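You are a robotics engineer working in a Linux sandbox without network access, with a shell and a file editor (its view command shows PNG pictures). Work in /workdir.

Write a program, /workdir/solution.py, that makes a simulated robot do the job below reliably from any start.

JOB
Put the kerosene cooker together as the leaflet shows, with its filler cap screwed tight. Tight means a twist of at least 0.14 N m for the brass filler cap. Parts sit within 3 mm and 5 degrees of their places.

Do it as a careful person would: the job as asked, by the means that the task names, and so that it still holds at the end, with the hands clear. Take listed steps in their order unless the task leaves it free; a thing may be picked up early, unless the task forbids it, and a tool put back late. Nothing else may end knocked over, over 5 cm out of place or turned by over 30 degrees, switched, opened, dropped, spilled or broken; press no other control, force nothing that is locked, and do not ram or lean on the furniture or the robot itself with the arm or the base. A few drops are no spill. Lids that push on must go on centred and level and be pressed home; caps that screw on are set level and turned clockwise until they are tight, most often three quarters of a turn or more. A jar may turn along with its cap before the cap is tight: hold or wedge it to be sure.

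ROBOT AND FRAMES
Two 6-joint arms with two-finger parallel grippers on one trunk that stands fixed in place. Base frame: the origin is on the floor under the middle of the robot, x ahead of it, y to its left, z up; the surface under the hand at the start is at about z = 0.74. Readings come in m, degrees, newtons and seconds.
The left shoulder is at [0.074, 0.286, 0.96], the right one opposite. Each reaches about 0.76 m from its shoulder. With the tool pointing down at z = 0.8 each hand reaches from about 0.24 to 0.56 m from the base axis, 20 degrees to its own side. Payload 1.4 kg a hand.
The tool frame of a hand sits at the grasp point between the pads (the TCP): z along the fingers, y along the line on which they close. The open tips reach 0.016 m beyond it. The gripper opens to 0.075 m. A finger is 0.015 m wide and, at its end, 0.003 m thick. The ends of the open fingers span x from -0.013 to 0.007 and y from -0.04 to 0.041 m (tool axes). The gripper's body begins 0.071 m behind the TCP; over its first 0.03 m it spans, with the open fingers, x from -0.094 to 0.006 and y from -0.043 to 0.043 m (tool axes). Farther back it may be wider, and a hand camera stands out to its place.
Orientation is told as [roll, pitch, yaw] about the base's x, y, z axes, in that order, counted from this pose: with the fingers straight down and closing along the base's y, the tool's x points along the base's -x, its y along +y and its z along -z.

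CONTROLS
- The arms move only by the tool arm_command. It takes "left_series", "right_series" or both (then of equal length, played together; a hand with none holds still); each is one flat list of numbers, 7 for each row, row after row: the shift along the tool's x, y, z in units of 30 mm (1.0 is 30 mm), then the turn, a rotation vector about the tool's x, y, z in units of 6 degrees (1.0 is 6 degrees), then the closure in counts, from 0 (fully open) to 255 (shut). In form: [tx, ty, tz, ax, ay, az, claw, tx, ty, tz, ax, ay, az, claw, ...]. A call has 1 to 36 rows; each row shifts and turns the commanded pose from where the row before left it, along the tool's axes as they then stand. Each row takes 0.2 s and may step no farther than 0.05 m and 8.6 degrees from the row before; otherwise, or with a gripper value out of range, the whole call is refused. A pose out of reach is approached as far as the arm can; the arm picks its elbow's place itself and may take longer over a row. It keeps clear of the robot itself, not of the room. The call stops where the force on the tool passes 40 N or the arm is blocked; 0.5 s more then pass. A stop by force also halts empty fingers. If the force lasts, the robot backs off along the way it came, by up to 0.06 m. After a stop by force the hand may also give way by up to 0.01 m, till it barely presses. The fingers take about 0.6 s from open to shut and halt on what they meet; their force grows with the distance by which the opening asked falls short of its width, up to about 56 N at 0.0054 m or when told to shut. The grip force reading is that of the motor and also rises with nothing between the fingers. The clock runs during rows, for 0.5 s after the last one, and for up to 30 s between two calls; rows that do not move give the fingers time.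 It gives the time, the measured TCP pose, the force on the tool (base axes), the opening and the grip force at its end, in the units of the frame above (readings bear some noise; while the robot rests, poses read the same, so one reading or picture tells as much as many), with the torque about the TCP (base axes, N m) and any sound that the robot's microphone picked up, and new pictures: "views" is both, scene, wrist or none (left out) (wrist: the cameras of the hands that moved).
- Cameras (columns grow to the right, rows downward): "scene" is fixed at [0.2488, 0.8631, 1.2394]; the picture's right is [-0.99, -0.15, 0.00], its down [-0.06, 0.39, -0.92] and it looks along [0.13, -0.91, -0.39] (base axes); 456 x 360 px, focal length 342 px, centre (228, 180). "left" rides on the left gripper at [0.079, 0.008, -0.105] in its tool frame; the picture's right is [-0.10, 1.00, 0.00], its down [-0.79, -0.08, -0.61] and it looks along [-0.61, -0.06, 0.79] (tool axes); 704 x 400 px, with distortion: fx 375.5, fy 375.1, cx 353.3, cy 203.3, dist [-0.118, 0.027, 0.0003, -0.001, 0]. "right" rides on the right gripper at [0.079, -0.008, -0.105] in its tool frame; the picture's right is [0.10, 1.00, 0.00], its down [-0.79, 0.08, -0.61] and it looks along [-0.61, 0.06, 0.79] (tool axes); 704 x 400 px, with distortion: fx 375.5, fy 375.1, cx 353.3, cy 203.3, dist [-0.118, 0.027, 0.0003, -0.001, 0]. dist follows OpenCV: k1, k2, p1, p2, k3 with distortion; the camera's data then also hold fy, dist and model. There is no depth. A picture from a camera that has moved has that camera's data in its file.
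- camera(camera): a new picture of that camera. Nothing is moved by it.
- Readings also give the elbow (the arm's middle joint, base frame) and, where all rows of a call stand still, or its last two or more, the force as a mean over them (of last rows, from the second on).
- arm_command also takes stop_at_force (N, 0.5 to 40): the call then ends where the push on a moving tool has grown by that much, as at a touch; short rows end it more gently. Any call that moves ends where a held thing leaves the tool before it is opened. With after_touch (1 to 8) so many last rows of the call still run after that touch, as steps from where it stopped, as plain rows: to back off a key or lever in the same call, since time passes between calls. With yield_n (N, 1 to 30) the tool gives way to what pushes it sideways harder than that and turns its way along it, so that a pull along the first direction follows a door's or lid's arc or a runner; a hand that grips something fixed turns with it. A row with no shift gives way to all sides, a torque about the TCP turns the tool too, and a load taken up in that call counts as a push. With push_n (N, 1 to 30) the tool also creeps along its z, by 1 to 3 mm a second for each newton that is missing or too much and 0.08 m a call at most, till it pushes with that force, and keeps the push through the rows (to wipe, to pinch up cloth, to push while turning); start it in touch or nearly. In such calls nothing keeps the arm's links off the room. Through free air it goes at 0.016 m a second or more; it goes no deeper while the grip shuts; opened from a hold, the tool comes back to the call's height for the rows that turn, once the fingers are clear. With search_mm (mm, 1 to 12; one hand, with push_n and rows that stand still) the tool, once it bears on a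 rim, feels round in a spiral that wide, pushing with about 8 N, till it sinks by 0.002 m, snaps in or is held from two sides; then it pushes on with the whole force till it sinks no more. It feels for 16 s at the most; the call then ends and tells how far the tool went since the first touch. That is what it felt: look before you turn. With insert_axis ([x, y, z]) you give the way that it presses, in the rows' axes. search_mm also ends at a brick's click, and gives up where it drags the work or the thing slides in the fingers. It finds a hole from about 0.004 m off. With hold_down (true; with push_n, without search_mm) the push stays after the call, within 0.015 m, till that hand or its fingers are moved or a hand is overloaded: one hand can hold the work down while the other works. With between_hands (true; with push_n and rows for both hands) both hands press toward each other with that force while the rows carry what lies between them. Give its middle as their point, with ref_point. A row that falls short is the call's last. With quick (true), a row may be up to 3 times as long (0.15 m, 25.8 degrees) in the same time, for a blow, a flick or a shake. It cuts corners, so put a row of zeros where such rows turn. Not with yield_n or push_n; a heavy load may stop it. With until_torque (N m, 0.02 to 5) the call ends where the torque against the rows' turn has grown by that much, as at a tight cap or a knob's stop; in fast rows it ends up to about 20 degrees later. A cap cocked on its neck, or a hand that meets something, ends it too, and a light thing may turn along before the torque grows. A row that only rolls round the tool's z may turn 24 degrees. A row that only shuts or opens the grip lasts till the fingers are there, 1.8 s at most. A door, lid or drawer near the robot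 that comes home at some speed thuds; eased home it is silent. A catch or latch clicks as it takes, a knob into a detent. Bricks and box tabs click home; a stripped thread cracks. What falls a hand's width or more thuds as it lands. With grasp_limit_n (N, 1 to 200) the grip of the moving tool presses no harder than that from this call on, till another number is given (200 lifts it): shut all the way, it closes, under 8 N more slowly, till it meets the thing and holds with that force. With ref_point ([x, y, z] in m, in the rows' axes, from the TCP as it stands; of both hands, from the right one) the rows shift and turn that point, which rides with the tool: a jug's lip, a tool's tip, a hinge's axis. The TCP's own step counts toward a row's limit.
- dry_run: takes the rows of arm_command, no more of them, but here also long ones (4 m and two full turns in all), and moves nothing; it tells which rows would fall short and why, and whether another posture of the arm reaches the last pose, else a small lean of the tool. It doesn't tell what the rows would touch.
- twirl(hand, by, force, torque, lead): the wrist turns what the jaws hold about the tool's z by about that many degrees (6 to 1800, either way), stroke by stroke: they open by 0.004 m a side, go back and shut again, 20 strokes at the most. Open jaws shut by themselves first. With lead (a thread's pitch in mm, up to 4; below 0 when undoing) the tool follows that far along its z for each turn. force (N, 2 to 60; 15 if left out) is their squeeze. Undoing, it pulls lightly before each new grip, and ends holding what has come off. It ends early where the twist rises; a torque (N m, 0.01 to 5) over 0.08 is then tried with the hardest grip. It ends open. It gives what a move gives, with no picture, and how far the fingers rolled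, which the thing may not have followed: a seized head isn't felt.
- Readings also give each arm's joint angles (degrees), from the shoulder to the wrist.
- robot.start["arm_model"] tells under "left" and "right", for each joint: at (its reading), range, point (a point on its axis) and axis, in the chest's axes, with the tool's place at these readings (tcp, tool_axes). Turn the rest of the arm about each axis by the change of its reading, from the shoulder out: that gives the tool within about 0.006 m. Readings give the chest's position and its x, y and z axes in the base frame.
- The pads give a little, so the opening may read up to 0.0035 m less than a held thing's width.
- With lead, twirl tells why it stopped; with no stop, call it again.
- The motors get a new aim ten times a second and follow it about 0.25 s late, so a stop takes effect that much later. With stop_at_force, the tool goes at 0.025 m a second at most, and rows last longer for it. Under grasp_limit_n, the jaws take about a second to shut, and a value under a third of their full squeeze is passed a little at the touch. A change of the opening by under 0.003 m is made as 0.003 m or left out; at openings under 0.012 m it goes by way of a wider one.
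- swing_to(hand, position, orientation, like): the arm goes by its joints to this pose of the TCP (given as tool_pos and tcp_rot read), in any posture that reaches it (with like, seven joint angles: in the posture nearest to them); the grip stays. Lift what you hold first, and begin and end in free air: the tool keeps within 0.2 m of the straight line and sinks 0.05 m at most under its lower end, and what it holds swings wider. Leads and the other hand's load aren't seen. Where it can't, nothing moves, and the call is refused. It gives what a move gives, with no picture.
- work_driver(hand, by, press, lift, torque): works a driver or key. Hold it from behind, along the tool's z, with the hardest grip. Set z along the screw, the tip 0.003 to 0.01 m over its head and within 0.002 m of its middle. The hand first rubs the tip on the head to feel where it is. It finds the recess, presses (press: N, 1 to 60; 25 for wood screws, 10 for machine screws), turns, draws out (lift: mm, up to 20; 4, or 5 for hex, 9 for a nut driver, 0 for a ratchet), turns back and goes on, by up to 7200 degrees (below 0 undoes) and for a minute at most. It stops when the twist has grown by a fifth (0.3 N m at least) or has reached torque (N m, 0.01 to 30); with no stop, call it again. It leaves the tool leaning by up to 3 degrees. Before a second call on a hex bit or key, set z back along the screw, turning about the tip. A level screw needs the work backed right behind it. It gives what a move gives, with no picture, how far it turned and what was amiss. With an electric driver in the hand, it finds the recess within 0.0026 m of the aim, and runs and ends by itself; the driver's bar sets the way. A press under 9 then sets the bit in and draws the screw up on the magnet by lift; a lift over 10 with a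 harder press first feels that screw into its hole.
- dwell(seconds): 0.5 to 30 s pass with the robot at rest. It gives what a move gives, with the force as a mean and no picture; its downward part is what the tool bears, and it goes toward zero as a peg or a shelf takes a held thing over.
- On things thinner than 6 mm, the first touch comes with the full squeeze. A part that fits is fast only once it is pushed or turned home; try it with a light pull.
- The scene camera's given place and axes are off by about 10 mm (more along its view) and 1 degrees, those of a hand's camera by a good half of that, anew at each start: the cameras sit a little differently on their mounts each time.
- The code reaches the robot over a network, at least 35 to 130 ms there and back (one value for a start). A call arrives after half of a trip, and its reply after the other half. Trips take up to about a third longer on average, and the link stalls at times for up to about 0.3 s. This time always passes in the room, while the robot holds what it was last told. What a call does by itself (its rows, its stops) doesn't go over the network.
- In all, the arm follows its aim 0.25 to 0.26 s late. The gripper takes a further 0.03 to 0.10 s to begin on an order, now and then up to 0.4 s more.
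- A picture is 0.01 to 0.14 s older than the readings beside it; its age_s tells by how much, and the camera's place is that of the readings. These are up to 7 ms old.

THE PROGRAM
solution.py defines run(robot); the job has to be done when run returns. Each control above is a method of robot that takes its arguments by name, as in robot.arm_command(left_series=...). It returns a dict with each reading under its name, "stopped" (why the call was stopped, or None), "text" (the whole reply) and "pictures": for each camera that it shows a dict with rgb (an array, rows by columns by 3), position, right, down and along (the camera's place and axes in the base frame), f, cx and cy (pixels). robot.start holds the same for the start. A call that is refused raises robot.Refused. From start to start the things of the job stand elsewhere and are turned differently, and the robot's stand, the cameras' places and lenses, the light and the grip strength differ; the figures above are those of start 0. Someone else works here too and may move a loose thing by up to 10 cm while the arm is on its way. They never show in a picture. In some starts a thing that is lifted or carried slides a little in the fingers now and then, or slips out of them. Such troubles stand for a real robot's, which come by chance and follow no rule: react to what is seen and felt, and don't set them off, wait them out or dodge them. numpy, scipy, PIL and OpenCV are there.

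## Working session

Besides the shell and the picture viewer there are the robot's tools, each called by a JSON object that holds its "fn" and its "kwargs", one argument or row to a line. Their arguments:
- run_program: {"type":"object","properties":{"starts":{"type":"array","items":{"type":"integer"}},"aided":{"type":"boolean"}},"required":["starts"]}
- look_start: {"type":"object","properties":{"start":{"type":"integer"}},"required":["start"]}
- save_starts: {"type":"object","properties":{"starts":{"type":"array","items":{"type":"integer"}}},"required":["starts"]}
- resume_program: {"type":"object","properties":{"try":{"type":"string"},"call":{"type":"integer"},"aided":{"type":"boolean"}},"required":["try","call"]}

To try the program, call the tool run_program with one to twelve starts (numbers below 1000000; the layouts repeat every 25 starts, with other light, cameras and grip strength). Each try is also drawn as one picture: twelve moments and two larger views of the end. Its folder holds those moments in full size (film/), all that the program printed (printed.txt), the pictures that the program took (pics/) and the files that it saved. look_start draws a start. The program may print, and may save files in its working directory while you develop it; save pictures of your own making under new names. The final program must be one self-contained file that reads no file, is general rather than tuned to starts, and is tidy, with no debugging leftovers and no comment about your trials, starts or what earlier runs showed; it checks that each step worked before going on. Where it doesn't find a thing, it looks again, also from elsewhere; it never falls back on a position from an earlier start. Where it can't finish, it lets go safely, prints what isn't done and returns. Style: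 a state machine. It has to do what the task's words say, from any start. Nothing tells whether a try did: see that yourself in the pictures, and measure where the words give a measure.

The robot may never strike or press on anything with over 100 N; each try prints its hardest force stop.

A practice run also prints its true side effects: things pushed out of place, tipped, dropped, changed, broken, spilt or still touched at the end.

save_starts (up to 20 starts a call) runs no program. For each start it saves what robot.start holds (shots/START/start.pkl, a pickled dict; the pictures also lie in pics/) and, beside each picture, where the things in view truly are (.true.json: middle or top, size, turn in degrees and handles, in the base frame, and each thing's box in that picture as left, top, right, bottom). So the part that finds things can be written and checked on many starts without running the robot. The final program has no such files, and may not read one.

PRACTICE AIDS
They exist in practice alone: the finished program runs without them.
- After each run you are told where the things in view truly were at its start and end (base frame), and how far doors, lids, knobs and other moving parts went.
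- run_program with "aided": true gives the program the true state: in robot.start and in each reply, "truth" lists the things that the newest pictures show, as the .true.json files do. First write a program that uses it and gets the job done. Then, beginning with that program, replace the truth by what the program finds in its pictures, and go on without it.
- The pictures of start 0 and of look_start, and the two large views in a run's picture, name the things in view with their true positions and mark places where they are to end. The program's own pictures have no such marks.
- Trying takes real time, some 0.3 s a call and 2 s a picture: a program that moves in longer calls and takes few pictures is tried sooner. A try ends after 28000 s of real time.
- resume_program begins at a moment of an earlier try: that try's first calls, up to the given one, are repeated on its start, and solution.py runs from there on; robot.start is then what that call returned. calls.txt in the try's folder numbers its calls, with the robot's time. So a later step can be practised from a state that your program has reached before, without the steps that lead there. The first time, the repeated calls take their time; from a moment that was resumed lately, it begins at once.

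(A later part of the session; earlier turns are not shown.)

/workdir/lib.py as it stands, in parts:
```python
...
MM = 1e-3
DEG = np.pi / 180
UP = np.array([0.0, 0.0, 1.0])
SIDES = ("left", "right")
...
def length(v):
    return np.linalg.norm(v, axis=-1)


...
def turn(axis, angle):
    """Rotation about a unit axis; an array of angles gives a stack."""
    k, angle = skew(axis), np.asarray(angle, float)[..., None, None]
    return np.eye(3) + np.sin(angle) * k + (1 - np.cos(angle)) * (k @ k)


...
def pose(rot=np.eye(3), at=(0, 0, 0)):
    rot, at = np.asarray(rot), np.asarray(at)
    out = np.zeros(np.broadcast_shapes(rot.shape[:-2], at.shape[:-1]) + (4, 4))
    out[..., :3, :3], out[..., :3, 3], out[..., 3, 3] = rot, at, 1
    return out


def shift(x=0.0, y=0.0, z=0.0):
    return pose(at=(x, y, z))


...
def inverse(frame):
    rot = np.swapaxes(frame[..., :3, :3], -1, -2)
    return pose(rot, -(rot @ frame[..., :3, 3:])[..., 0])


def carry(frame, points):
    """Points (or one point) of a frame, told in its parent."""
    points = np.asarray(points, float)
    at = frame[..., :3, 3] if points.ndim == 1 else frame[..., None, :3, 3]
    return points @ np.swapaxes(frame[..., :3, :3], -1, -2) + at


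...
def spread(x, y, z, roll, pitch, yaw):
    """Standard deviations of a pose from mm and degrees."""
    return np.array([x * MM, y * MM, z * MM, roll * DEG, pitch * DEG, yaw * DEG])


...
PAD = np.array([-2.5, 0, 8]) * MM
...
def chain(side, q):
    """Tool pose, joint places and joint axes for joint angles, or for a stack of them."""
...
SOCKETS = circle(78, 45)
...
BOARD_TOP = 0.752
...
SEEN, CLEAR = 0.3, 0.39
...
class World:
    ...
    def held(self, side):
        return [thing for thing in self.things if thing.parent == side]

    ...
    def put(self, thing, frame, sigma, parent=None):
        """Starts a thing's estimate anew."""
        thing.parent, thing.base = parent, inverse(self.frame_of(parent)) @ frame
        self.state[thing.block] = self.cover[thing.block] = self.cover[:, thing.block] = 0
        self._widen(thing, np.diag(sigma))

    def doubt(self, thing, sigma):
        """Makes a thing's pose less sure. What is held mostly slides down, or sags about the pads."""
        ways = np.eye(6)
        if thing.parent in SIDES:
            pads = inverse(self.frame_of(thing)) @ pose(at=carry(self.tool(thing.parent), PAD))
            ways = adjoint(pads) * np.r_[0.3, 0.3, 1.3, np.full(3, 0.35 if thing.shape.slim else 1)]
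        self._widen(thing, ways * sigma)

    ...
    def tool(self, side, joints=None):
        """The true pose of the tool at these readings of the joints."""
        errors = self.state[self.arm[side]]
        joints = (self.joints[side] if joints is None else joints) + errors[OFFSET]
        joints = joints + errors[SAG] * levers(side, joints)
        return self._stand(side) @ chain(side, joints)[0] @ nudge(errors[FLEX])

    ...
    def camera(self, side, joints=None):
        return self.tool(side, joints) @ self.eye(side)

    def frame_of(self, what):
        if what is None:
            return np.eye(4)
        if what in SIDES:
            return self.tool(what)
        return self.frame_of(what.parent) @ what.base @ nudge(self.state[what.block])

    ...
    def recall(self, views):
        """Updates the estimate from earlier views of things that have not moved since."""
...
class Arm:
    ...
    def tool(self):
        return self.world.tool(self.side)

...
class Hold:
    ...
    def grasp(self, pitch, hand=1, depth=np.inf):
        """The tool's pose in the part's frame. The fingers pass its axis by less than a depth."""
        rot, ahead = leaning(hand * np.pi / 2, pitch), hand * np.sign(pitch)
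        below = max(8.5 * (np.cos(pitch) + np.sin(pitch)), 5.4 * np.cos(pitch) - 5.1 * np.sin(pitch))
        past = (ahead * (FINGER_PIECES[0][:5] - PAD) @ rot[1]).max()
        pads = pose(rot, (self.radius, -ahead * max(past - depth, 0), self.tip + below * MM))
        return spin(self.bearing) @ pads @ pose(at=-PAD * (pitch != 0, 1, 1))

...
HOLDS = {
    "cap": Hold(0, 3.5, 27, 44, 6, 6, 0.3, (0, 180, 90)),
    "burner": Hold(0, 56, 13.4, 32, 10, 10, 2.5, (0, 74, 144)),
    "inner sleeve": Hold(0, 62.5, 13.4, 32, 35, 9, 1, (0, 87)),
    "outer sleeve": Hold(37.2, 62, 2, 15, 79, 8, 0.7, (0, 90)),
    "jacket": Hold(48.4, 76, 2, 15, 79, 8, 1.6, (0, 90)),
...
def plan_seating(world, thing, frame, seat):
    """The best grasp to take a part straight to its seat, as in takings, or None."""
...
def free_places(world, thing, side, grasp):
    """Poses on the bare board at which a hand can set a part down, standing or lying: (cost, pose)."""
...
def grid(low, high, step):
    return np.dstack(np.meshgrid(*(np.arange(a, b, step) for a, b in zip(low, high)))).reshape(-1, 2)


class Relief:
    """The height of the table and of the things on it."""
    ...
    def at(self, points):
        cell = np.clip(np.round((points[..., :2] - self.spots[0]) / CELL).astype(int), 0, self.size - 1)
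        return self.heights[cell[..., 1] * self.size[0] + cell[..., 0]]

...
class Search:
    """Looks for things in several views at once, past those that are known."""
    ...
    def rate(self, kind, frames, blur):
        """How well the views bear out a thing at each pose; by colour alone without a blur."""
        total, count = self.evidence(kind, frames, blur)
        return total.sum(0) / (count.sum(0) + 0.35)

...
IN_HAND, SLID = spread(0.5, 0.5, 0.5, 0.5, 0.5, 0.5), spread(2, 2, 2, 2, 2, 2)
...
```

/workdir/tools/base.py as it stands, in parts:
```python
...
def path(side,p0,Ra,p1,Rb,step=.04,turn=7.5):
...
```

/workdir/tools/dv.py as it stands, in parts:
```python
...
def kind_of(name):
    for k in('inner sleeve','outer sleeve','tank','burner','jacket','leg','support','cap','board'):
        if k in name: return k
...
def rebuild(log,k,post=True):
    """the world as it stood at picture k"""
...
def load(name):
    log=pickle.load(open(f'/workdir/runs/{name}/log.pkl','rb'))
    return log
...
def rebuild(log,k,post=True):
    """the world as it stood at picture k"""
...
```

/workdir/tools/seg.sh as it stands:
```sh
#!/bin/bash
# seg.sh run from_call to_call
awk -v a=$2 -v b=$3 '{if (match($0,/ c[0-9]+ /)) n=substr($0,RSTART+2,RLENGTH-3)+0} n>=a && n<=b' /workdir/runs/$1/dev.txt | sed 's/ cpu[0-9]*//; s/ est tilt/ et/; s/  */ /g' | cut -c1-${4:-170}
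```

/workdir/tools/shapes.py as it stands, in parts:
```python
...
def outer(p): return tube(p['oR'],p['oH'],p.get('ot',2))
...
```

View /workdir/runs/024_start12/film.png

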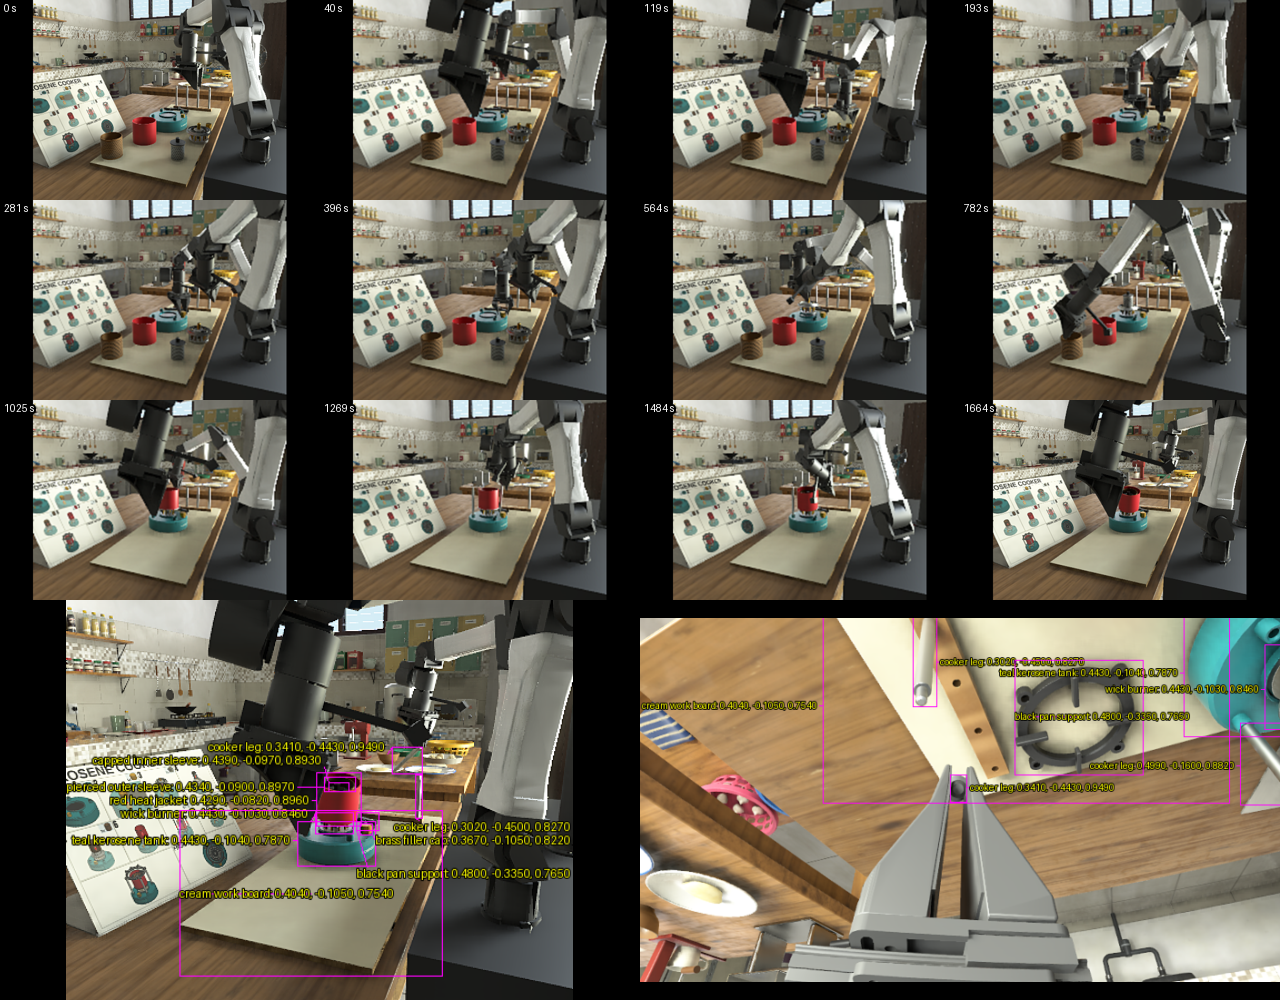

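```bash
cd /workdir; tools/seg.sh 024_start12 500 542 190; cd tools; export OMP_NUM_THREADS=1; python3 r7.py 024_start12:145 024_start12:146 024_start12:147 024_start12:150 024_start12:152 024_start12:154
```

```text
 p138 c500 l w0.0 t39 b63 c45 b51 j42 s31 LEG-1 off 1.5 23.9 0.4 | true [ 51. -49. 137.] tilt 4 yaw -44.0 err [ 3.3 -5.5 17.4] et 0.4
align [leg] c500 t1277 right q[24. 16.1 87.1 63.5 89.8 6.1]
 p139 c503 r w6.8 t50 b72 c57 b35 i61 o55 j48 LEG48 l27 s49 off 2.9 22.2 0.7 | true [ 51. -49. 131.] tilt 5 yaw -44.0 err [ 2.2 -5.6 21.7] et 0.7
 p140 c504 l w0.0 t39 b62 c50 b52 j45 LEG4 s31 off 2.9 22.2 0.7 | true [ 51. -49. 131.] tilt 5 yaw -44.0 err [ 2.2 -5.6 21.7] et 0.7
 p141 c508 r w6.8 t51 b72 c56 b42 i57 o53 j45 LEG47 l24 s48 off 3.0 22.1 0.9 | true [ 51. -49. 131.] tilt 5 yaw -44.0 err [ 2.3 -5.8 21.6] et 0.9
 p142 c509 l w0.0 t39 b61 c54 b52 j45 LEG5 s31 off 3.0 22.1 0.9 | true [ 51. -49. 131.] tilt 5 yaw -44.0 err [ 2.3 -5.8 21.6] et 0.9
 p143 c513 r w6.8 t50 b72 c55 b34 i58 o52 j48 LEG48 l26 s46 off 2.8 22.1 0.8 | true [ 52. -49. 131.] tilt 5 yaw -44.0 err [ 1.5 -5.7 21.6] et 0.8
 p144 c514 l w0.0 t41 b62 c53 b54 j47 LEG4 s28 off 2.8 22.1 0.8 | true [ 52. -49. 131.] tilt 5 yaw -44.0 err [ 1.5 -5.7 21.6] et 0.8
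 p145 c518 r w6.8 t50 b73 c57 b37 i58 o55 j50 LEG50 l20 s47 off 2.5 22.4 1.0 | true [ 52. -49. 131.] tilt 5 yaw -43.0 err [ 1.9 -5.8 21.9] et 1.0
 p146 c519 l w0.0 t39 b63 c58 b53 j46 LEG7 s35 off 2.5 22.4 1.0 | true [ 52. -49. 131.] tilt 5 yaw -43.0 err [ 1.9 -5.8 21.9] et 1.0
 p147 c523 l w0.0 b59 b31 j60 l23 LEG-4 l16 s36 off 2.4 22.5 1.0 | true [ 52. -49. 131.] tilt 5 yaw -43.0 err [ 2.1 -5.7 22. ] et 1.0
 p148 c527 l w0.0 t35 b64 c57 b49 i43 o52 j46 l25 l45 LEG5 s30 off 2.3 22.4 1.0 | true [ 52. -49. 131.] tilt 5 yaw -43.0 err [ 2.2 -5.6 21.9] et 1.0
 p149 c532 l w0.0 t44 b66 c52 b49 j47 LEG0 l9 s42 off 1.8 22.2 0.8 | true [ 53. -49. 131.] tilt 5 yaw -43.0 err [ 1.6 -5.7 21.7] et 0.8
 p150 c536 r w6.8 t50 b73 c58 b41 i58 o56 j50 LEG43 l26 s46 off 2.2 23.1 0.8 | true [ 53. -48. 131.] tilt 5 yaw -43.0 err [ 1.1 -6.7 22.6] et 0.8
 p151 c537 l w0.0 t43 b67 c53 b52 j46 LEG0 l14 s41 off 2.2 23.1 0.8 | true [ 53. -48. 131.] tilt 5 yaw -43.0 err [ 1.1 -6.7 22.6] et 0.8
 p152 c541 r w6.8 LEG49 t48 b72 c61 b40 i60 o55 j47 l33 s48 off 2.1 23.5 0.9 | true [ 53. -48. 131.] tilt 5 yaw -43.0 err [ 1.2 -6.7 23. ] et 0.9
 p153 c542 l w0.0 t43 b69 c51 b53 j45 LEG-0 l6 s41 off 2.1 23.5 0.9 | true [ 53. -48. 131.] tilt 5 yaw -43.0 err [ 1.2 -6.7 23. ] et 0.9
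lower [leg] c542 t1374 right q[24.2 17.5 88.1 62.9 91.4 6.5]
```

View /workdir/v/a.png

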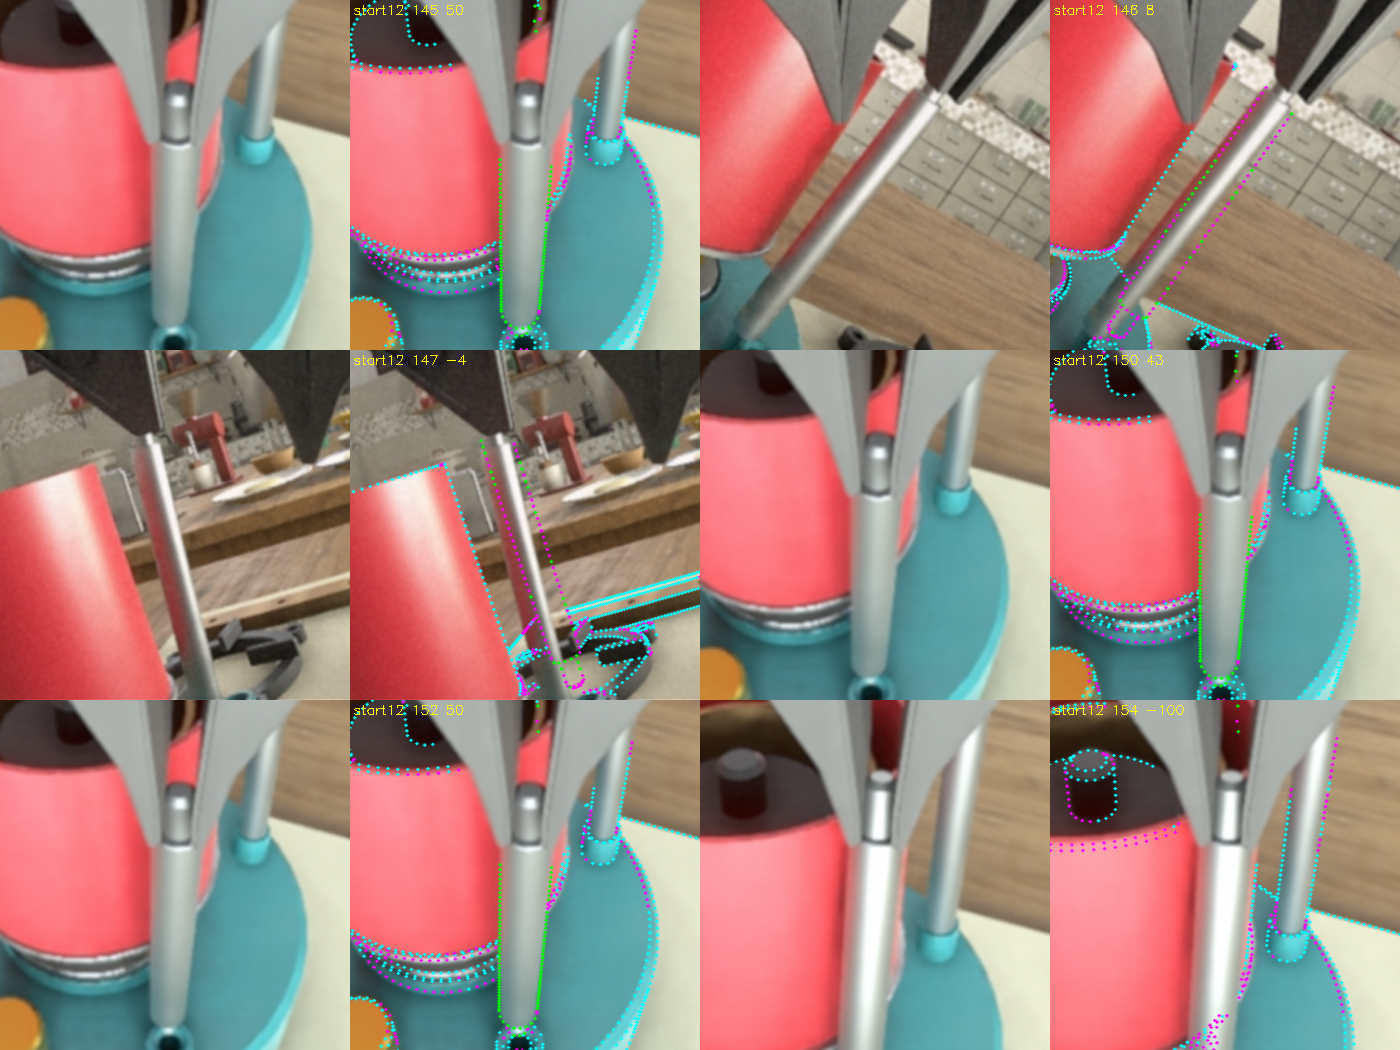

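```bash
cd /workdir; tools/seg.sh 024_start12 470 500 190; for r in runs/02[134]_*; do echo $r $(grep -A3 "^pick \[leg" $r/dev.txt | grep "^  p" | grep -v " w2[0-9]\| w0" | sed 's/.* w\([0-9.]*\) .*true \[\([^]]*\)\].* err \[\([^]]*\)\].*/\1:\2:\3/' | awk -F: '{n=split($2,a," ");m=split($3,b," ");printf "w%s z%s e%s | ",$1,a[n],b[m]}'); done; cd tools; export OMP_NUM_THREADS=1; cat > t5.py <<'EOF'
from dv import *
log=load('024_start12');w,v,sc=rebuild(log,195);leg=w.held('right')[0]
g=inverse(leg.base);print(g[:3,3]*1e3,g[:3,:3])
relief=Relief(w,[leg]);spots = grid((0.26, -0.42), (0.5, 0.42), 0.04)
near = spots[:, None] + grid((-1, -1), (1.01, 1.01), 0.1) * (leg.shape.reach + 0.03)
print(spots[(abs(relief.at(near) - BOARD_TOP) < MM).all(1)],w.frame_of(w.things[1])[:3,3],np.percentile(relief.heights[abs(relief.heights-.752)<.004],(0,50,100))*1e3)
print(len(list(free_places(w,leg,'right',g))),len(list(free_places(w,leg,'right',HOLDS['leg'].grasp(.35)))))
EOF
python3 t5.py
```

```text
 p130 c470 l w0.0 t39 b69 b49 j54 l24 LEG44 off 0.5 -0.1 0.8 | true [-54. 55. 130.] tilt 1 yaw -27.0 err [-0.4 0.8 0.4] et 0.8
approach [leg] c470 t1196 right q[31. 31.1 60.8 53.5 89.6 -2. ]
 p131 c474 r w28.6 b61 s49 LEG35 | true [345. -1. 75.] tilt 0 yaw -89.0 err [ 1. -1.9 0.7] et 0.1
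 p132 c476 r w28.6 b62 LEG45 s46 | true [345. -1. 75.] tilt 0 yaw -89.0 err [ 0.9 -2. 0.7] et 0.1
pick [leg] c480 t1230 right q[-22.3 27.7 90. 46.9 91.3 4.3]
 p133 c481 r w28.6 b65 LEG47 s50 | true [345. -1. 75.] tilt 0 yaw -89.0 err [ 0.9 -2. 0.6] et 0.1
 p134 c485 r w6.8 b60 s50 LEG50 | true [345. -1. 82.] tilt 0 yaw -86.0 err [ 0.1 -3.1 5.3] et 0.3
carry_over [leg] c485 t1238 right q[-22.3 26.5 85.2 53. 91.1 4.3]
 p135 c488 r w6.8 t47 b71 c52 b39 i51 o49 j43 l28 s48 LEG47 off 8.9 49.0 2.5 | true [ 55. -44. 162.] tilt 5 yaw -45.0 err [ 1.2 -5.6 17.4] et 2.5
 p136 c494 l w0.0 t45 b59 c54 b47 j36 l52 s34 LEG20 off 1.9 23.8 0.5 | true [ 52. -49. 137.] tilt 4 yaw -44.0 err [ 2.2 -5.2 17.3] et 0.5
 p137 c497 l w0.0 t41 b63 c44 b67 i39 o48 j51 l20 s23 LEG10 off 1.6 23.9 0.4 | true [ 52. -49. 137.] tilt 4 yaw -44.0 err [ 2.3 -5.4 17.4] et 0.4
 p138 c500 l w0.0 t39 b63 c45 b51 j42 s31 LEG-1 off 1.5 23.9 0.4 | true [ 51. -49. 137.] tilt 4 yaw -44.0 err [ 3.3 -5.5 17.4] et 0.4
align [leg] c500 t1277 right q[24. 16.1 87.1 63.5 89.8 6.1]
runs/021_start0 w12.0 z103. e0.4 | w11.8 z102. e0.5 | w11.8 z107. e-0.6 | w11.8 z104. e-1. |
runs/021_start1 w11.8 z91. e0.6 | w11.8 z104. e-0.3 | w11.8 z102. e0.2 | w11.6 z105. e-0.8 |
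runs/021_start10 w11.5 z100. e-0.2 | w12.0 z103. e-0.7 | w12.0 z106. e0.2 | w12.0 z100. e0.3 |
runs/021_start14 w11.7 z105. e0.1 | w11.9 z93. e0.6 | w11.6 z101. e1.5 | w11.7 z104. e0.7 |
runs/021_start18 w11.9 z99. e0.7 | w11.9 z106. e-0.2 | w11.6 z104. e-0.1 | w11.6 z102. e0.5 |
runs/021_start2 w11.9 z105. e-1.5 | w11.5 z105. e-0.8 | w11.9 z160. e0. | w11.9 z32. e0.9 | w11.9 z105. e-1.4 | w11.9 z102. e-0.6 |
runs/023_start11 w11.7 z103. e0.2 | w11.8 z103. e0.4 | w11.8 z105. e-0.4 | w11.7 z95. e4.3 |
runs/023_start18 w11.9 z99. e0.2 | w11.9 z104. e0.3 | w11.9 z105. e-0.1 | w11.6 z101. e0.6 | w11.6 z30. e-0. |
runs/023_start3 w6.7 z79. e18.4 | w11.8 z101. e0.2 | w11.8 z105. e-1.5 | w11.8 z105. e1.6 |
runs/023_start4 w11.8 z96. e0.4 | w12.0 z107. e-0.5 | w11.8 z106. e-0.2 | w11.5 z91. e12.4 |
runs/023_start5 w11.7 z105. e0.1 | w11.7 z104. e0.2 | w11.7 z104. e0. | w11.8 z105. e-0.9 |
runs/023_start7 w11.9 z99. e0.8 | w11.9 z105. e-0.2 | w11.9 z106. e-0.1 | w11.6 z100. e0.1 |
runs/024_start12 w11.9 z102. e-1.2 | w11.5 z96. e-0.4 | w6.8 z82. e5.3 |
runs/024_start16 w11.9 z105. e0.2 | w11.6 z105. e0.2 | w11.7 z105. e-0.4 | w11.7 z106. e0.2 |
runs/024_start18 w11.9 z94. e0.8 | w11.9 z106. e3. | w11.9 z106. e-0.2 | w11.6 z100. e0.3 |
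runs/024_start28 w11.8 z105. e-0.5 | w11.8 z99. e0.3 | w11.8 z105. e-0.5 | w11.8 z102. e-0.2 |
runs/024_start31 w12.0 z105. e0.2 | w11.8 z101. e0.2 | w11.8 z101. e-0. | w11.6 z102. e-0.1 |
runs/024_start34 w11.9 z104. e0.1 | w11.9 z105. e-0.4 | w11.7 z100. e-0. | w11.7 z105. e-0.7 |
[ -2.04  -3.53 282.59] [[-0.49 -0.87  0.07]
 [-0.86  0.5   0.09]
 [-0.11 -0.02 -0.99]]
[[0.34 0.1 ]
 [0.38 0.1 ]
 [0.42 0.1 ]
 [0.46 0.1 ]
 [0.34 0.14]
 [0.38 0.14]
 [0.42 0.14]
 [0.46 0.14]
 [0.34 0.18]
 [0.38 0.18]
 [0.42 0.18]
 [0.46 0.18]
 [0.34 0.22]
 [0.38 0.22]
 [0.42 0.22]
 [0.46 0.22]] [ 0.4  -0.1   0.75] [748.99 751.95 752.59]
0 2
```

```bash
cd /workdir; ls runs/024_start12 | head; sed -n 481,486p runs/024_start12/calls.txt | cut -c1-260; cd tools; cat > t6.py <<'EOF'
from dv import *
import glob,os
for d in sorted(glob.glob('/workdir/runs/02[34]*')):
    n=os.path.basename(d);log=load(n);P=log['pics']
    for k in range(1,len(P)):
        h=[i for i,(kd,b,par) in enumerate(P[k]['pre'][2]) if par in SIDES and kd=='leg' and P[k-1]['pre'][2][i][2] not in SIDES]
        if not h: continue
        s=P[k]['side'];A,B=(chain(s,P[j]['joints'][s])[0] for j in(k-1,k));d=(B[:3,3]-A[:3,3])*1e3
        def leg(j):
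            L=[t for t in P[j]['truth'] if kind_of(t['name'])=='leg'];return min(L,key=lambda t:length(np.array(t['centre'][:2])-A[:2,3]))
        a,b=leg(k-1),leg(k);dl=(np.array(b['centre'])-a['centre'])*1e3
        if a['tilt']<20: print(n[4:],k,'w%.1f'%(P[k]['width'][s]*1e3),'hand',d.round(0),'rot',(Rotation.from_matrix(B[:3,:3]@A[:3,:3].T).as_rotvec()/DEG).round(1),'leg',dl.round(0),'tilt',b['tilt'],'slide %.0f'%(d[2]-dl[2]),'pitch %.0f'%(np.arccos(-A[2,2])/DEG))
EOF
python3 t6.py | sed 's/  */ /g'
```

```text
calls.txt
dev.txt
film
film.png
log.pkl
pics
printed.txt
solution.py
481 1230.3 s camera
482 1232.4 s arm_command
483 1234.0 s arm_command
484 1238.2 s arm_command
485 1238.3 s camera
486 1243.4 s arm_command
start11 103 w11.7 hand [-0. 0. 28.] rot [0.1 0.4 0.1] leg [-1. -1. 28.] tilt 0 slide -0 pitch 26
start11 115 w11.8 hand [-0. 1. 28.] rot [0.2 0.4 0.1] leg [-1. 1. 28.] tilt 0 slide -0 pitch 17
start11 130 w11.8 hand [-0. -1. 29.] rot [-0. 0.1 -0.2] leg [-1. 0. 30.] tilt 0 slide -1 pitch 18
start11 144 w11.7 hand [ 0. -1. 27.] rot [0.1 0.1 0. ] leg [ 1. -1. 20.] tilt 1 slide 7 pitch 8
start18 147 w11.9 hand [ 2. 2. 25.] rot [0.2 0.1 0.1] leg [ 0. 1. 24.] tilt 0 slide 1 pitch 55
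start18 161 w11.9 hand [ 0. -0. 29.] rot [-0. -0.2 0. ] leg [ 0. -1. 29.] tilt 0 slide 0 pitch 47
start18 440 w11.9 hand [ 1. -1. 30.] rot [-0. -0. -0.] leg [ 1. 0. 30.] tilt 0 slide -0 pitch 47
start18 454 w11.6 hand [-0. -0. 26.] rot [-0.1 0.8 -0.1] leg [-1. -2. 26.] tilt 1 slide 0 pitch 39
start3 123 w6.7 hand [ 1. 1. 26.] rot [-0.1 -0.2 0.2] leg [-1. 0. 4.] tilt 0 slide 22 pitch 11
start3 207 w11.8 hand [-0. 0. 26.] rot [-0.1 0.5 0.1] leg [-1. 1. 26.] tilt 1 slide 0 pitch 21
start3 222 w11.8 hand [-1. -0. 29.] rot [-0.1 0.2 0. ] leg [-1. -2. 30.] tilt 0 slide -1 pitch 10
start3 235 w11.8 hand [-1. -0. 29.] rot [ 0.1 0.2 -0. ] leg [-2. 1. 30.] tilt 1 slide -1 pitch 10
start4 115 w11.8 hand [ 0. 2. 24.] rot [0.6 0.2 0.3] leg [-1. 0. 21.] tilt 0 slide 3 pitch 45
start4 133 w12.0 hand [ 0. -1. 31.] rot [ 0. -0.4 0.1] leg [ 0. 0. 32.] tilt 0 slide -1 pitch 35
start4 146 w11.8 hand [ 0. 1. 30.] rot [ 0. -0.2 0.1] leg [ 0. 1. 31.] tilt 0 slide -1 pitch 36
start4 160 w11.5 hand [-0. 1. 29.] rot [ 0.1 0.2 -0. ] leg [-1. 2. 16.] tilt 0 slide 13 pitch 20
start5 116 w11.7 hand [-1. 0. 30.] rot [0.2 0.1 0.5] leg [ 0. 0. 30.] tilt 0 slide -0 pitch 35
start5 129 w11.7 hand [-1. 0. 29.] rot [ 0.1 0. -0. ] leg [ 0. 1. 29.] tilt 0 slide 0 pitch 27
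start5 141 w11.7 hand [-0. 1. 29.] rot [ 0.1 0.3 -0. ] leg [ 0. 2. 29.] tilt 0 slide -0 pitch 27
start5 153 w11.8 hand [ 1. 1. 29.] rot [0.2 0. 0.1] leg [ 1. 2. 30.] tilt 0 slide -1 pitch 19
start7 106 w11.9 hand [-0. 1. 24.] rot [ 0.3 0.3 -0.2] leg [-1. 1. 24.] tilt 0 slide 0 pitch 42
start7 134 w11.9 hand [-1. 0. 29.] rot [-0.2 -0.1 0.3] leg [-1. 1. 30.] tilt 0 slide -1 pitch 43
start7 148 w11.9 hand [-1. -0. 31.] rot [ 0.2 -0.2 -0.1] leg [-1. -1. 31.] tilt 0 slide -0 pitch 43
start7 160 w11.6 hand [-1. -0. 25.] rot [-0.1 0.7 -0. ] leg [-2. 0. 25.] tilt 1 slide -0 pitch 27
start12 107 w11.9 hand [-2. 2. 27.] rot [ 0.4 0.9 -0.1] leg [-3. 4. 27.] tilt 1 slide -0 pitch 25
start12 122 w11.5 hand [ 1. 1. 30.] rot [0.1 0. 0.2] leg [-1. 1. 21.] tilt 1 slide 9 pitch 33
start12 134 w6.8 hand [ 0. 0. 28.] rot [0.2 0. 0.1] leg [0. 0. 7.] tilt 0 slide 21 pitch 15
start16 122 w11.9 hand [ 1. 1. 30.] rot [0. 0. 0.1] leg [ 0. 0. 30.] tilt 0 slide 0 pitch 34
start16 136 w11.6 hand [ 1. 1. 30.] rot [-0.2 -0.1 0. ] leg [ 0. 0. 30.] tilt 0 slide -0 pitch 26
start16 148 w11.7 hand [ 1. -0. 29.] rot [ 0.1 -0.1 -0.3] leg [ 0. 0. 30.] tilt 0 slide -1 pitch 18
start16 162 w11.7 hand [ 1. 0. 30.] rot [-0.4 -0.6 -0. ] leg [ 2. -2. 31.] tilt 1 slide -1 pitch 8
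start18 124 w11.9 hand [ 1. 1. 20.] rot [ 0.9 0.5 -0.1] leg [-1. 2. 19.] tilt 1 slide 1 pitch 54
start18 144 w11.9 hand [ 1. -1. 31.] rot [0.1 0.2 0. ] leg [ 0. -1. 31.] tilt 0 slide -0 pitch 47
start18 173 w11.9 hand [ 0. 1. 30.] rot [-0.1 -0. 0.1] leg [ 0. 2. 31.] tilt 0 slide -1 pitch 39
start18 187 w11.6 hand [-0. 0. 25.] rot [-0.2 0.2 -0.2] leg [ 0. -1. 25.] tilt 0 slide 0 pitch 31
start28 115 w11.8 hand [-0. -1. 30.] rot [ 0. -0.1 -0. ] leg [-1. -1. 30.] tilt 0 slide -0 pitch 10
start28 129 w11.8 hand [-1. 2. 24.] rot [0.3 0.5 0.4] leg [-2. 1. 24.] tilt 1 slide 0 pitch 21
start28 141 w11.8 hand [ 1. -0. 29.] rot [-0.2 0.1 0.2] leg [ 0. -1. 30.] tilt 0 slide -1 pitch 10
start28 154 w11.8 hand [-0. -0. 27.] rot [-0.2 0.5 0.2] leg [-1. -1. 27.] tilt 0 slide -0 pitch 10
start31 113 w12.0 hand [ 0. -1. 30.] rot [-0.1 -0. 0. ] leg [ 0. 1. 30.] tilt 0 slide -0 pitch 42
start31 129 w11.8 hand [ 1. 1. 26.] rot [ 0.6 0.1 -0.1] leg [-1. 1. 26.] tilt 0 slide 0 pitch 58
start31 152 w11.8 hand [-2. -0. 26.] rot [ 0.2 0.7 -0.2] leg [-2. 0. 26.] tilt 1 slide 0 pitch 26
start31 166 w11.6 hand [-2. -0. 27.] rot [ 0.1 0.6 -0.1] leg [-2. 1. 27.] tilt 0 slide -0 pitch 34
start34 123 w11.9 hand [-1. 1. 29.] rot [0.2 0.2 0. ] leg [ 0. 0. 29.] tilt 0 slide 0 pitch 42
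start34 137 w11.9 hand [-0. -0. 29.] rot [0.2 0.1 0.1] leg [-1. 1. 30.] tilt 0 slide -1 pitch 42
start34 153 w11.7 hand [-2. -0. 25.] rot [ 0. 0.5 -0.1] leg [-2. 0. 25.] tilt 0 slide -0 pitch 42
start34 165 w11.7 hand [-0. 1. 29.] rot [0. 0.1 0.2] leg [ 0. 0. 30.] tilt 0 slide -1 pitch 27
```

```bash
cd /workdir/tools; export OMP_NUM_THREADS=1; cat > t7.py <<'EOF'
from dv import *
import glob,os
for d in sorted(glob.glob('/workdir/runs/02[134]*')):
    n=os.path.basename(d);log=load(n);P=log['pics']
    ks=[k for k in range(1,len(P)) if any(par in SIDES and kd=='leg' for kd,b,par in P[k]['pre'][2])]
    if not ks: continue
    w,v,sc=rebuild(log,ks[0]-1,post=False);legs=[t for t in w.things if t.kind=='leg'];T=w.frame_of(w.things[0]);out=[]
    for tip in(112,104,98):
        HOLDS['leg'].tip=tip*MM
        C=np.array([[(plan_seating(w,l,w.frame_of(l),T@shift(x*MM,y*MM,57*MM)) or [40])[0] for x,y,_ in SOCKETS] for l in legs])
        out.append(np.sort(C[linear_sum_assignment(C)]).round(1))
    print(n,*out,flush=True)
EOF
timeout 550 python3 t7.py > /tmp/t7.txt & 
cat > t8.py <<'EOF'
from dv import *
import glob,os
def find_held(s,thing,frame,side):
    pads=s.world.tool(side)@pose(at=PAD);best=np.zeros((1,3))
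    for blur,scale,kept in((4,1,8),(4,.2,3),(2,.07,1)):
        moves=np.repeat(best,2400//len(best),0);moves=moves+s.chance.normal(size=moves.shape)*(.35,.003,.012)*scale*s.chance.random((len(moves),1))*1.5
        frames=pads@pose(turn((0,1,0),moves[:,0]),np.outer(moves[:,1],(1,0,0)))@inverse(pads)@frame@pose(at=np.outer(moves[:,2],-UP))
        sc=s.rate(thing.kind,frames,blur);o=np.argsort(-sc)[:kept];best=moves[o]
    return sc[o[0]],frames[o[0]],best[0]
for d in sorted(glob.glob('/workdir/runs/02[34]*')):
    n=os.path.basename(d);log=load(n);P=log['pics'];tank=None;cnt=0
    for k in range(1,len(P)):
        for t in P[k]['truth'] or []:
            if 'tank' in t['name']: tank=pose(turn(UP,t['yaw']*DEG),[*t['centre'][:2],.752])
        h=[i for i,(kd,b,par) in enumerate(P[k]['pre'][2]) if par in SIDES]
        cnt=cnt if h else 0
        if not h or P[k]['call']!=P[k-1]['call']+1 or P[k]['side']==P[k-1]['side'] or P[k-1]['pre'][2][h[0]][2] not in SIDES: continue
        i=h[0];s0,s1=P[k-1]['scores'].get(i,0),P[k]['scores'].get(i,0)
        if min(s0,s1)>=SEEN: continue
        cnt+=1
        if cnt>4 and not(n=='024_start12' and k in(155,161,168)): continue
        _,a,_=rebuild(log,k-1);w,b,_=rebuild(log,k);th=w.things[i];side=th.parent;F=w.frame_of(th);a.camera=w.camera(a.side)
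        C=w.frame_of(w.things[0])@inverse(tank)
        def err(G):
            m=carry(G,(0,0,th.shape.height/2));T=[carry(C,t['centre'])-m for j in(k,k-1) for t in P[j]['truth'] if kind_of(t['name'])==th.kind]
            return (min(T,key=length)*1e3).round(0) if T else None
        base=th.base;th.base=None;s=Search(w,[a,b]);th.base=base
        old=s.rate(th.kind,F[None],2)[0];sc,G,mv=find_held(s,th,F,side)
        w.put(th,G,spread(.5,.5,.5,.3,.3,.3),side);w.doubt(th,SLID);w.recall([a,b])
        print(n[4:],k,th.kind[:3],'was %.0f %.0f'%(100*s0,100*s1),err(F),'rate %.0f>%.0f'%(100*old,100*sc),'swing %.0f x %.0f drop %.0f'%(mv[0]/DEG,mv[1]*1e3,mv[2]*1e3),'now %.0f %.0f'%(100*a.scores.get(th,0),100*b.scores.get(th,0)),err(w.frame_of(th)),flush=True)
EOF
timeout 560 python3 t8.py | sed 's/  */ /g'; cat /tmp/t7.txt
```

```text
start18 23 cap was 30 9 [-2. 1. 1.] rate 12>27 swing -8 x 4 drop -4 now 37 48 [-0. -1. 0.]
start18 25 cap was 35 10 [-1. 1. 1.] rate 14>27 swing -7 x 3 drop -4 now 45 50 [ 0. -1. -0.]
start18 30 cap was 32 4 [-2. 1. 1.] rate 11>24 swing -9 x 1 drop -2 now 30 50 [-3. 0. -1.]
start18 32 cap was 35 5 [-2. 2. 1.] rate 12>27 swing -8 x 2 drop -3 now 44 47 [-0. 0. -1.]
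start18 167 leg was 52 20 [3. 2. 0.] rate 12>21 swing -2 x -2 drop 1 now 55 19 [1. 1. 0.]
start18 169 leg was 53 24 [ 3. 2. -0.] rate 11>24 swing -2 x -3 drop 1 now 57 24 [-0. 0. -0.]
start18 176 leg was 56 20 [-0. 0. -1.] rate 20>24 swing -1 x 0 drop 0 now 56 23 [-0. 0. -1.]
start18 180 leg was 29 18 [-24. -14. -7.] rate 4>9 swing 2 x -1 drop -5 now 16 19 [-23. -14. -11.]
start18 476 leg was 23 39 [ 1. 1. -0.] rate 22>23 swing -0 x 1 drop 2 now 32 39 [ 1. 0. -0.]
start3 22 cap was 55 25 [ 1. 0. -0.] rate 21>25 swing 0 x 0 drop 0 now 56 25 [ 1. 0. -0.]
start3 26 cap was 55 25 [ 1. 1. -0.] rate 19>23 swing 1 x -0 drop 1 now 54 26 [ 1. 1. -0.]
start3 134 leg was 35 6 [ 4. 2. -14.] rate 5>30 swing -3 x -0 drop 14 now 42 36 [1. 0. 0.]
start3 136 leg was 40 4 [ 4. 2. -14.] rate 6>32 swing -2 x -1 drop 14 now 44 39 [0. 0. 0.]
start3 144 leg was 40 8 [ -3. -1. -12.] rate 10>28 swing 3 x 0 drop 11 now 46 41 [ 0. 1. -0.]
start3 149 leg was 40 21 [ -1. -1. -13.] rate 20>22 swing 1 x -1 drop 12 now 41 19 [-1. -1. -2.]
start3 216 leg was 27 38 [-0. 0. -0.] rate 23>24 swing -1 x 0 drop -0 now 26 41 [ 0. -0. -0.]
start5 25 cap was 60 28 [-1. 1. -1.] rate 32>33 swing 0 x -0 drop 0 now 61 30 [-1. 1. -1.]
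start5 123 leg was 29 60 [-1. 1. -1.] rate 25>25 swing 0 x -1 drop -13 now 30 48 [ -1. -1. -14.]
start7 26 cap was 57 30 [ 0. -0. -0.] rate 24>23 swing -1 x 1 drop -1 now 56 31 [ 0. -0. -0.]
start12 112 leg was 42 29 [-0. 1. 0.] rate 23>25 swing 1 x -1 drop 1 now 41 35 [ 0. -0. -0.]
start12 140 leg was 48 4 [ 6. 2. -22.] rate 8>23 swing -6 x 0 drop 14 now 58 28 [ 2. 1. -4.]
start12 142 leg was 47 5 [ 6. 2. -22.] rate 9>23 swing -4 x -2 drop 21 now 55 25 [1. 0. 1.]
start12 144 leg was 48 4 [ 6. 1. -22.] rate 9>26 swing -3 x -1 drop 10 now 59 30 [ 2. 0. -9.]
start12 146 leg was 50 7 [ 6. 2. -22.] rate 8>25 swing -4 x -1 drop 21 now 53 27 [-0. -0. 0.]
start12 155 leg was 0 0 [-15. -4. -20.] rate 3>24 swing 16 x -2 drop 23 now 51 23 [ 0. -1. 3.]
start12 161 leg was 4 6 [49. 13. 20.] rate -2>22 swing -47 x 3 drop 5 now 0 58 [ 0. -1. 1.]
start12 168 leg was 8 13 [50. 11. 41.] rate -7>18 swing -48 x 1 drop -17 now 0 56 [ 1. -2. 0.]
start16 130 leg was 21 53 [-0. 0. 0.] rate 20>23 swing 0 x -1 drop -1 now 22 52 [-0. 0. -0.]
start18 161 leg was 59 0 [-0. -0. -0.] rate 23>29 swing -1 x -1 drop 0 now 56 0 [-1. -1. -0.]
start18 163 leg was 57 0 [0. 1. 0.] rate 24>28 swing -1 x -1 drop 1 now 55 0 [-1. -0. 0.]
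start18 165 leg was 56 0 [-0. -0. -0.] rate 23>28 swing -1 x -1 drop 1 now 53 0 [-2. -1. -0.]
start28 27 cap was 63 23 [-0. 1. -0.] rate 19>21 swing 1 x 0 drop -0 now 62 21 [ 0. 1. -0.]
start28 119 leg was 27 41 [-0. -0. -0.] rate 20>22 swing 0 x -1 drop 1 now 27 41 [-0. -1. -0.]
start28 121 leg was 27 39 [-1. -0. -0.] rate 19>18 swing -1 x -0 drop 20 now 23 36 [-1. 0. 14.]
start28 135 leg was 29 41 [-0. 0. 0.] rate 27>29 swing -1 x 0 drop -0 now 27 41 [-0. -0. 1.]
start31 135 leg was 42 28 [-1. 1. 1.] rate 22>24 swing -2 x 1 drop -0 now 44 29 [-2. 2. 1.]
start31 139 leg was 48 30 [-0. -0. -0.] rate 21>19 swing -5 x 5 drop -7 now 48 18 [-1. 0. -1.]
start34 27 cap was 62 28 [ 0. 1. -0.] rate 20>22 swing -0 x -0 drop 0 now 64 30 [ 0. 1. -0.]
021_start0 [1.  1.8 1.8 2.7] [1.  1.8 1.9 2.7] [1.2 1.8 2.  2.7]
021_start1 [1.8 3.6 4.1 7.4] [1.8 3.5 4.6 7.4] [1.9 3.8 4.7 7.4]
021_start10 [2.6 4.6 5.1 6.2] [2.7 4.6 5.3 6.2] [2.7 4.7 5.3 6.2]
021_start14 [2.4 4.  4.6 6.3] [2.4 4.2 4.6 6.3] [2.4 4.2 4.6 6.3]
021_start18 [2.5 4.2 4.6 6.2] [2.5 4.4 4.6 6.2] [2.5 4.6 4.7 6.2]
021_start2 [1.8 2.6 3.5 6. ] [1.8 2.7 3.6 6. ] [1.8 2.7 3.6 6. ]
023_start11 [1.2 1.8 2.  3. ] [1.3 1.8 2.1 3. ] [1.4 1.9 2.5 3.1]
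023_start18 [2.5 4.2 4.6 6. ] [2.5 4.4 4.6 6.2] [2.5 4.6 4.7 6.2]
023_start3 [1.  1.  1.5 1.8] [1.  1.1 1.5 1.8] [1.1 1.4 1.6 1.8]
023_start4 [1.9 3.6 3.7 4.8] [1.9 3.6 3.8 4.9] [1.9 3.6 3.8 4.9]
023_start5 [1.9 2.6 2.6 5. ] [1.9 2.6 2.8 6.4] [1.8 2.6 2.8 6.5]
023_start7 [3.1 4.8 5.2 5.7] [3.1 5.  5.4 5.5] [3.1 5.  5.5 5.5]
024_start12 [1.  1.  1.8 2.6] [1.  1.1 1.9 2.6] [1.1 1.3 1.9 2.6]
024_start16 [1.5 1.8 2.6 3.5] [1.6 1.8 2.7 4.3] [ 1.8  2.   2.7 40. ]
024_start18 [2.5 4.2 4.6 6.2] [2.5 4.3 4.6 6.2] [2.5 4.6 4.6 6.2]
024_start28 [1.  1.  1.5 1.8] [1.  1.1 1.5 1.8] [1.2 1.4 1.6 1.8]
024_start31 [2.6 4.1 4.6 6.1] [2.6 4.1 4.6 6.1] [2.6 4.2 4.6 6.1]
024_start34 [2.8 5.  5.1 5.9] [2.8 4.8 5.4 6. ] [2.8 5.1 5.2 6. ]
```

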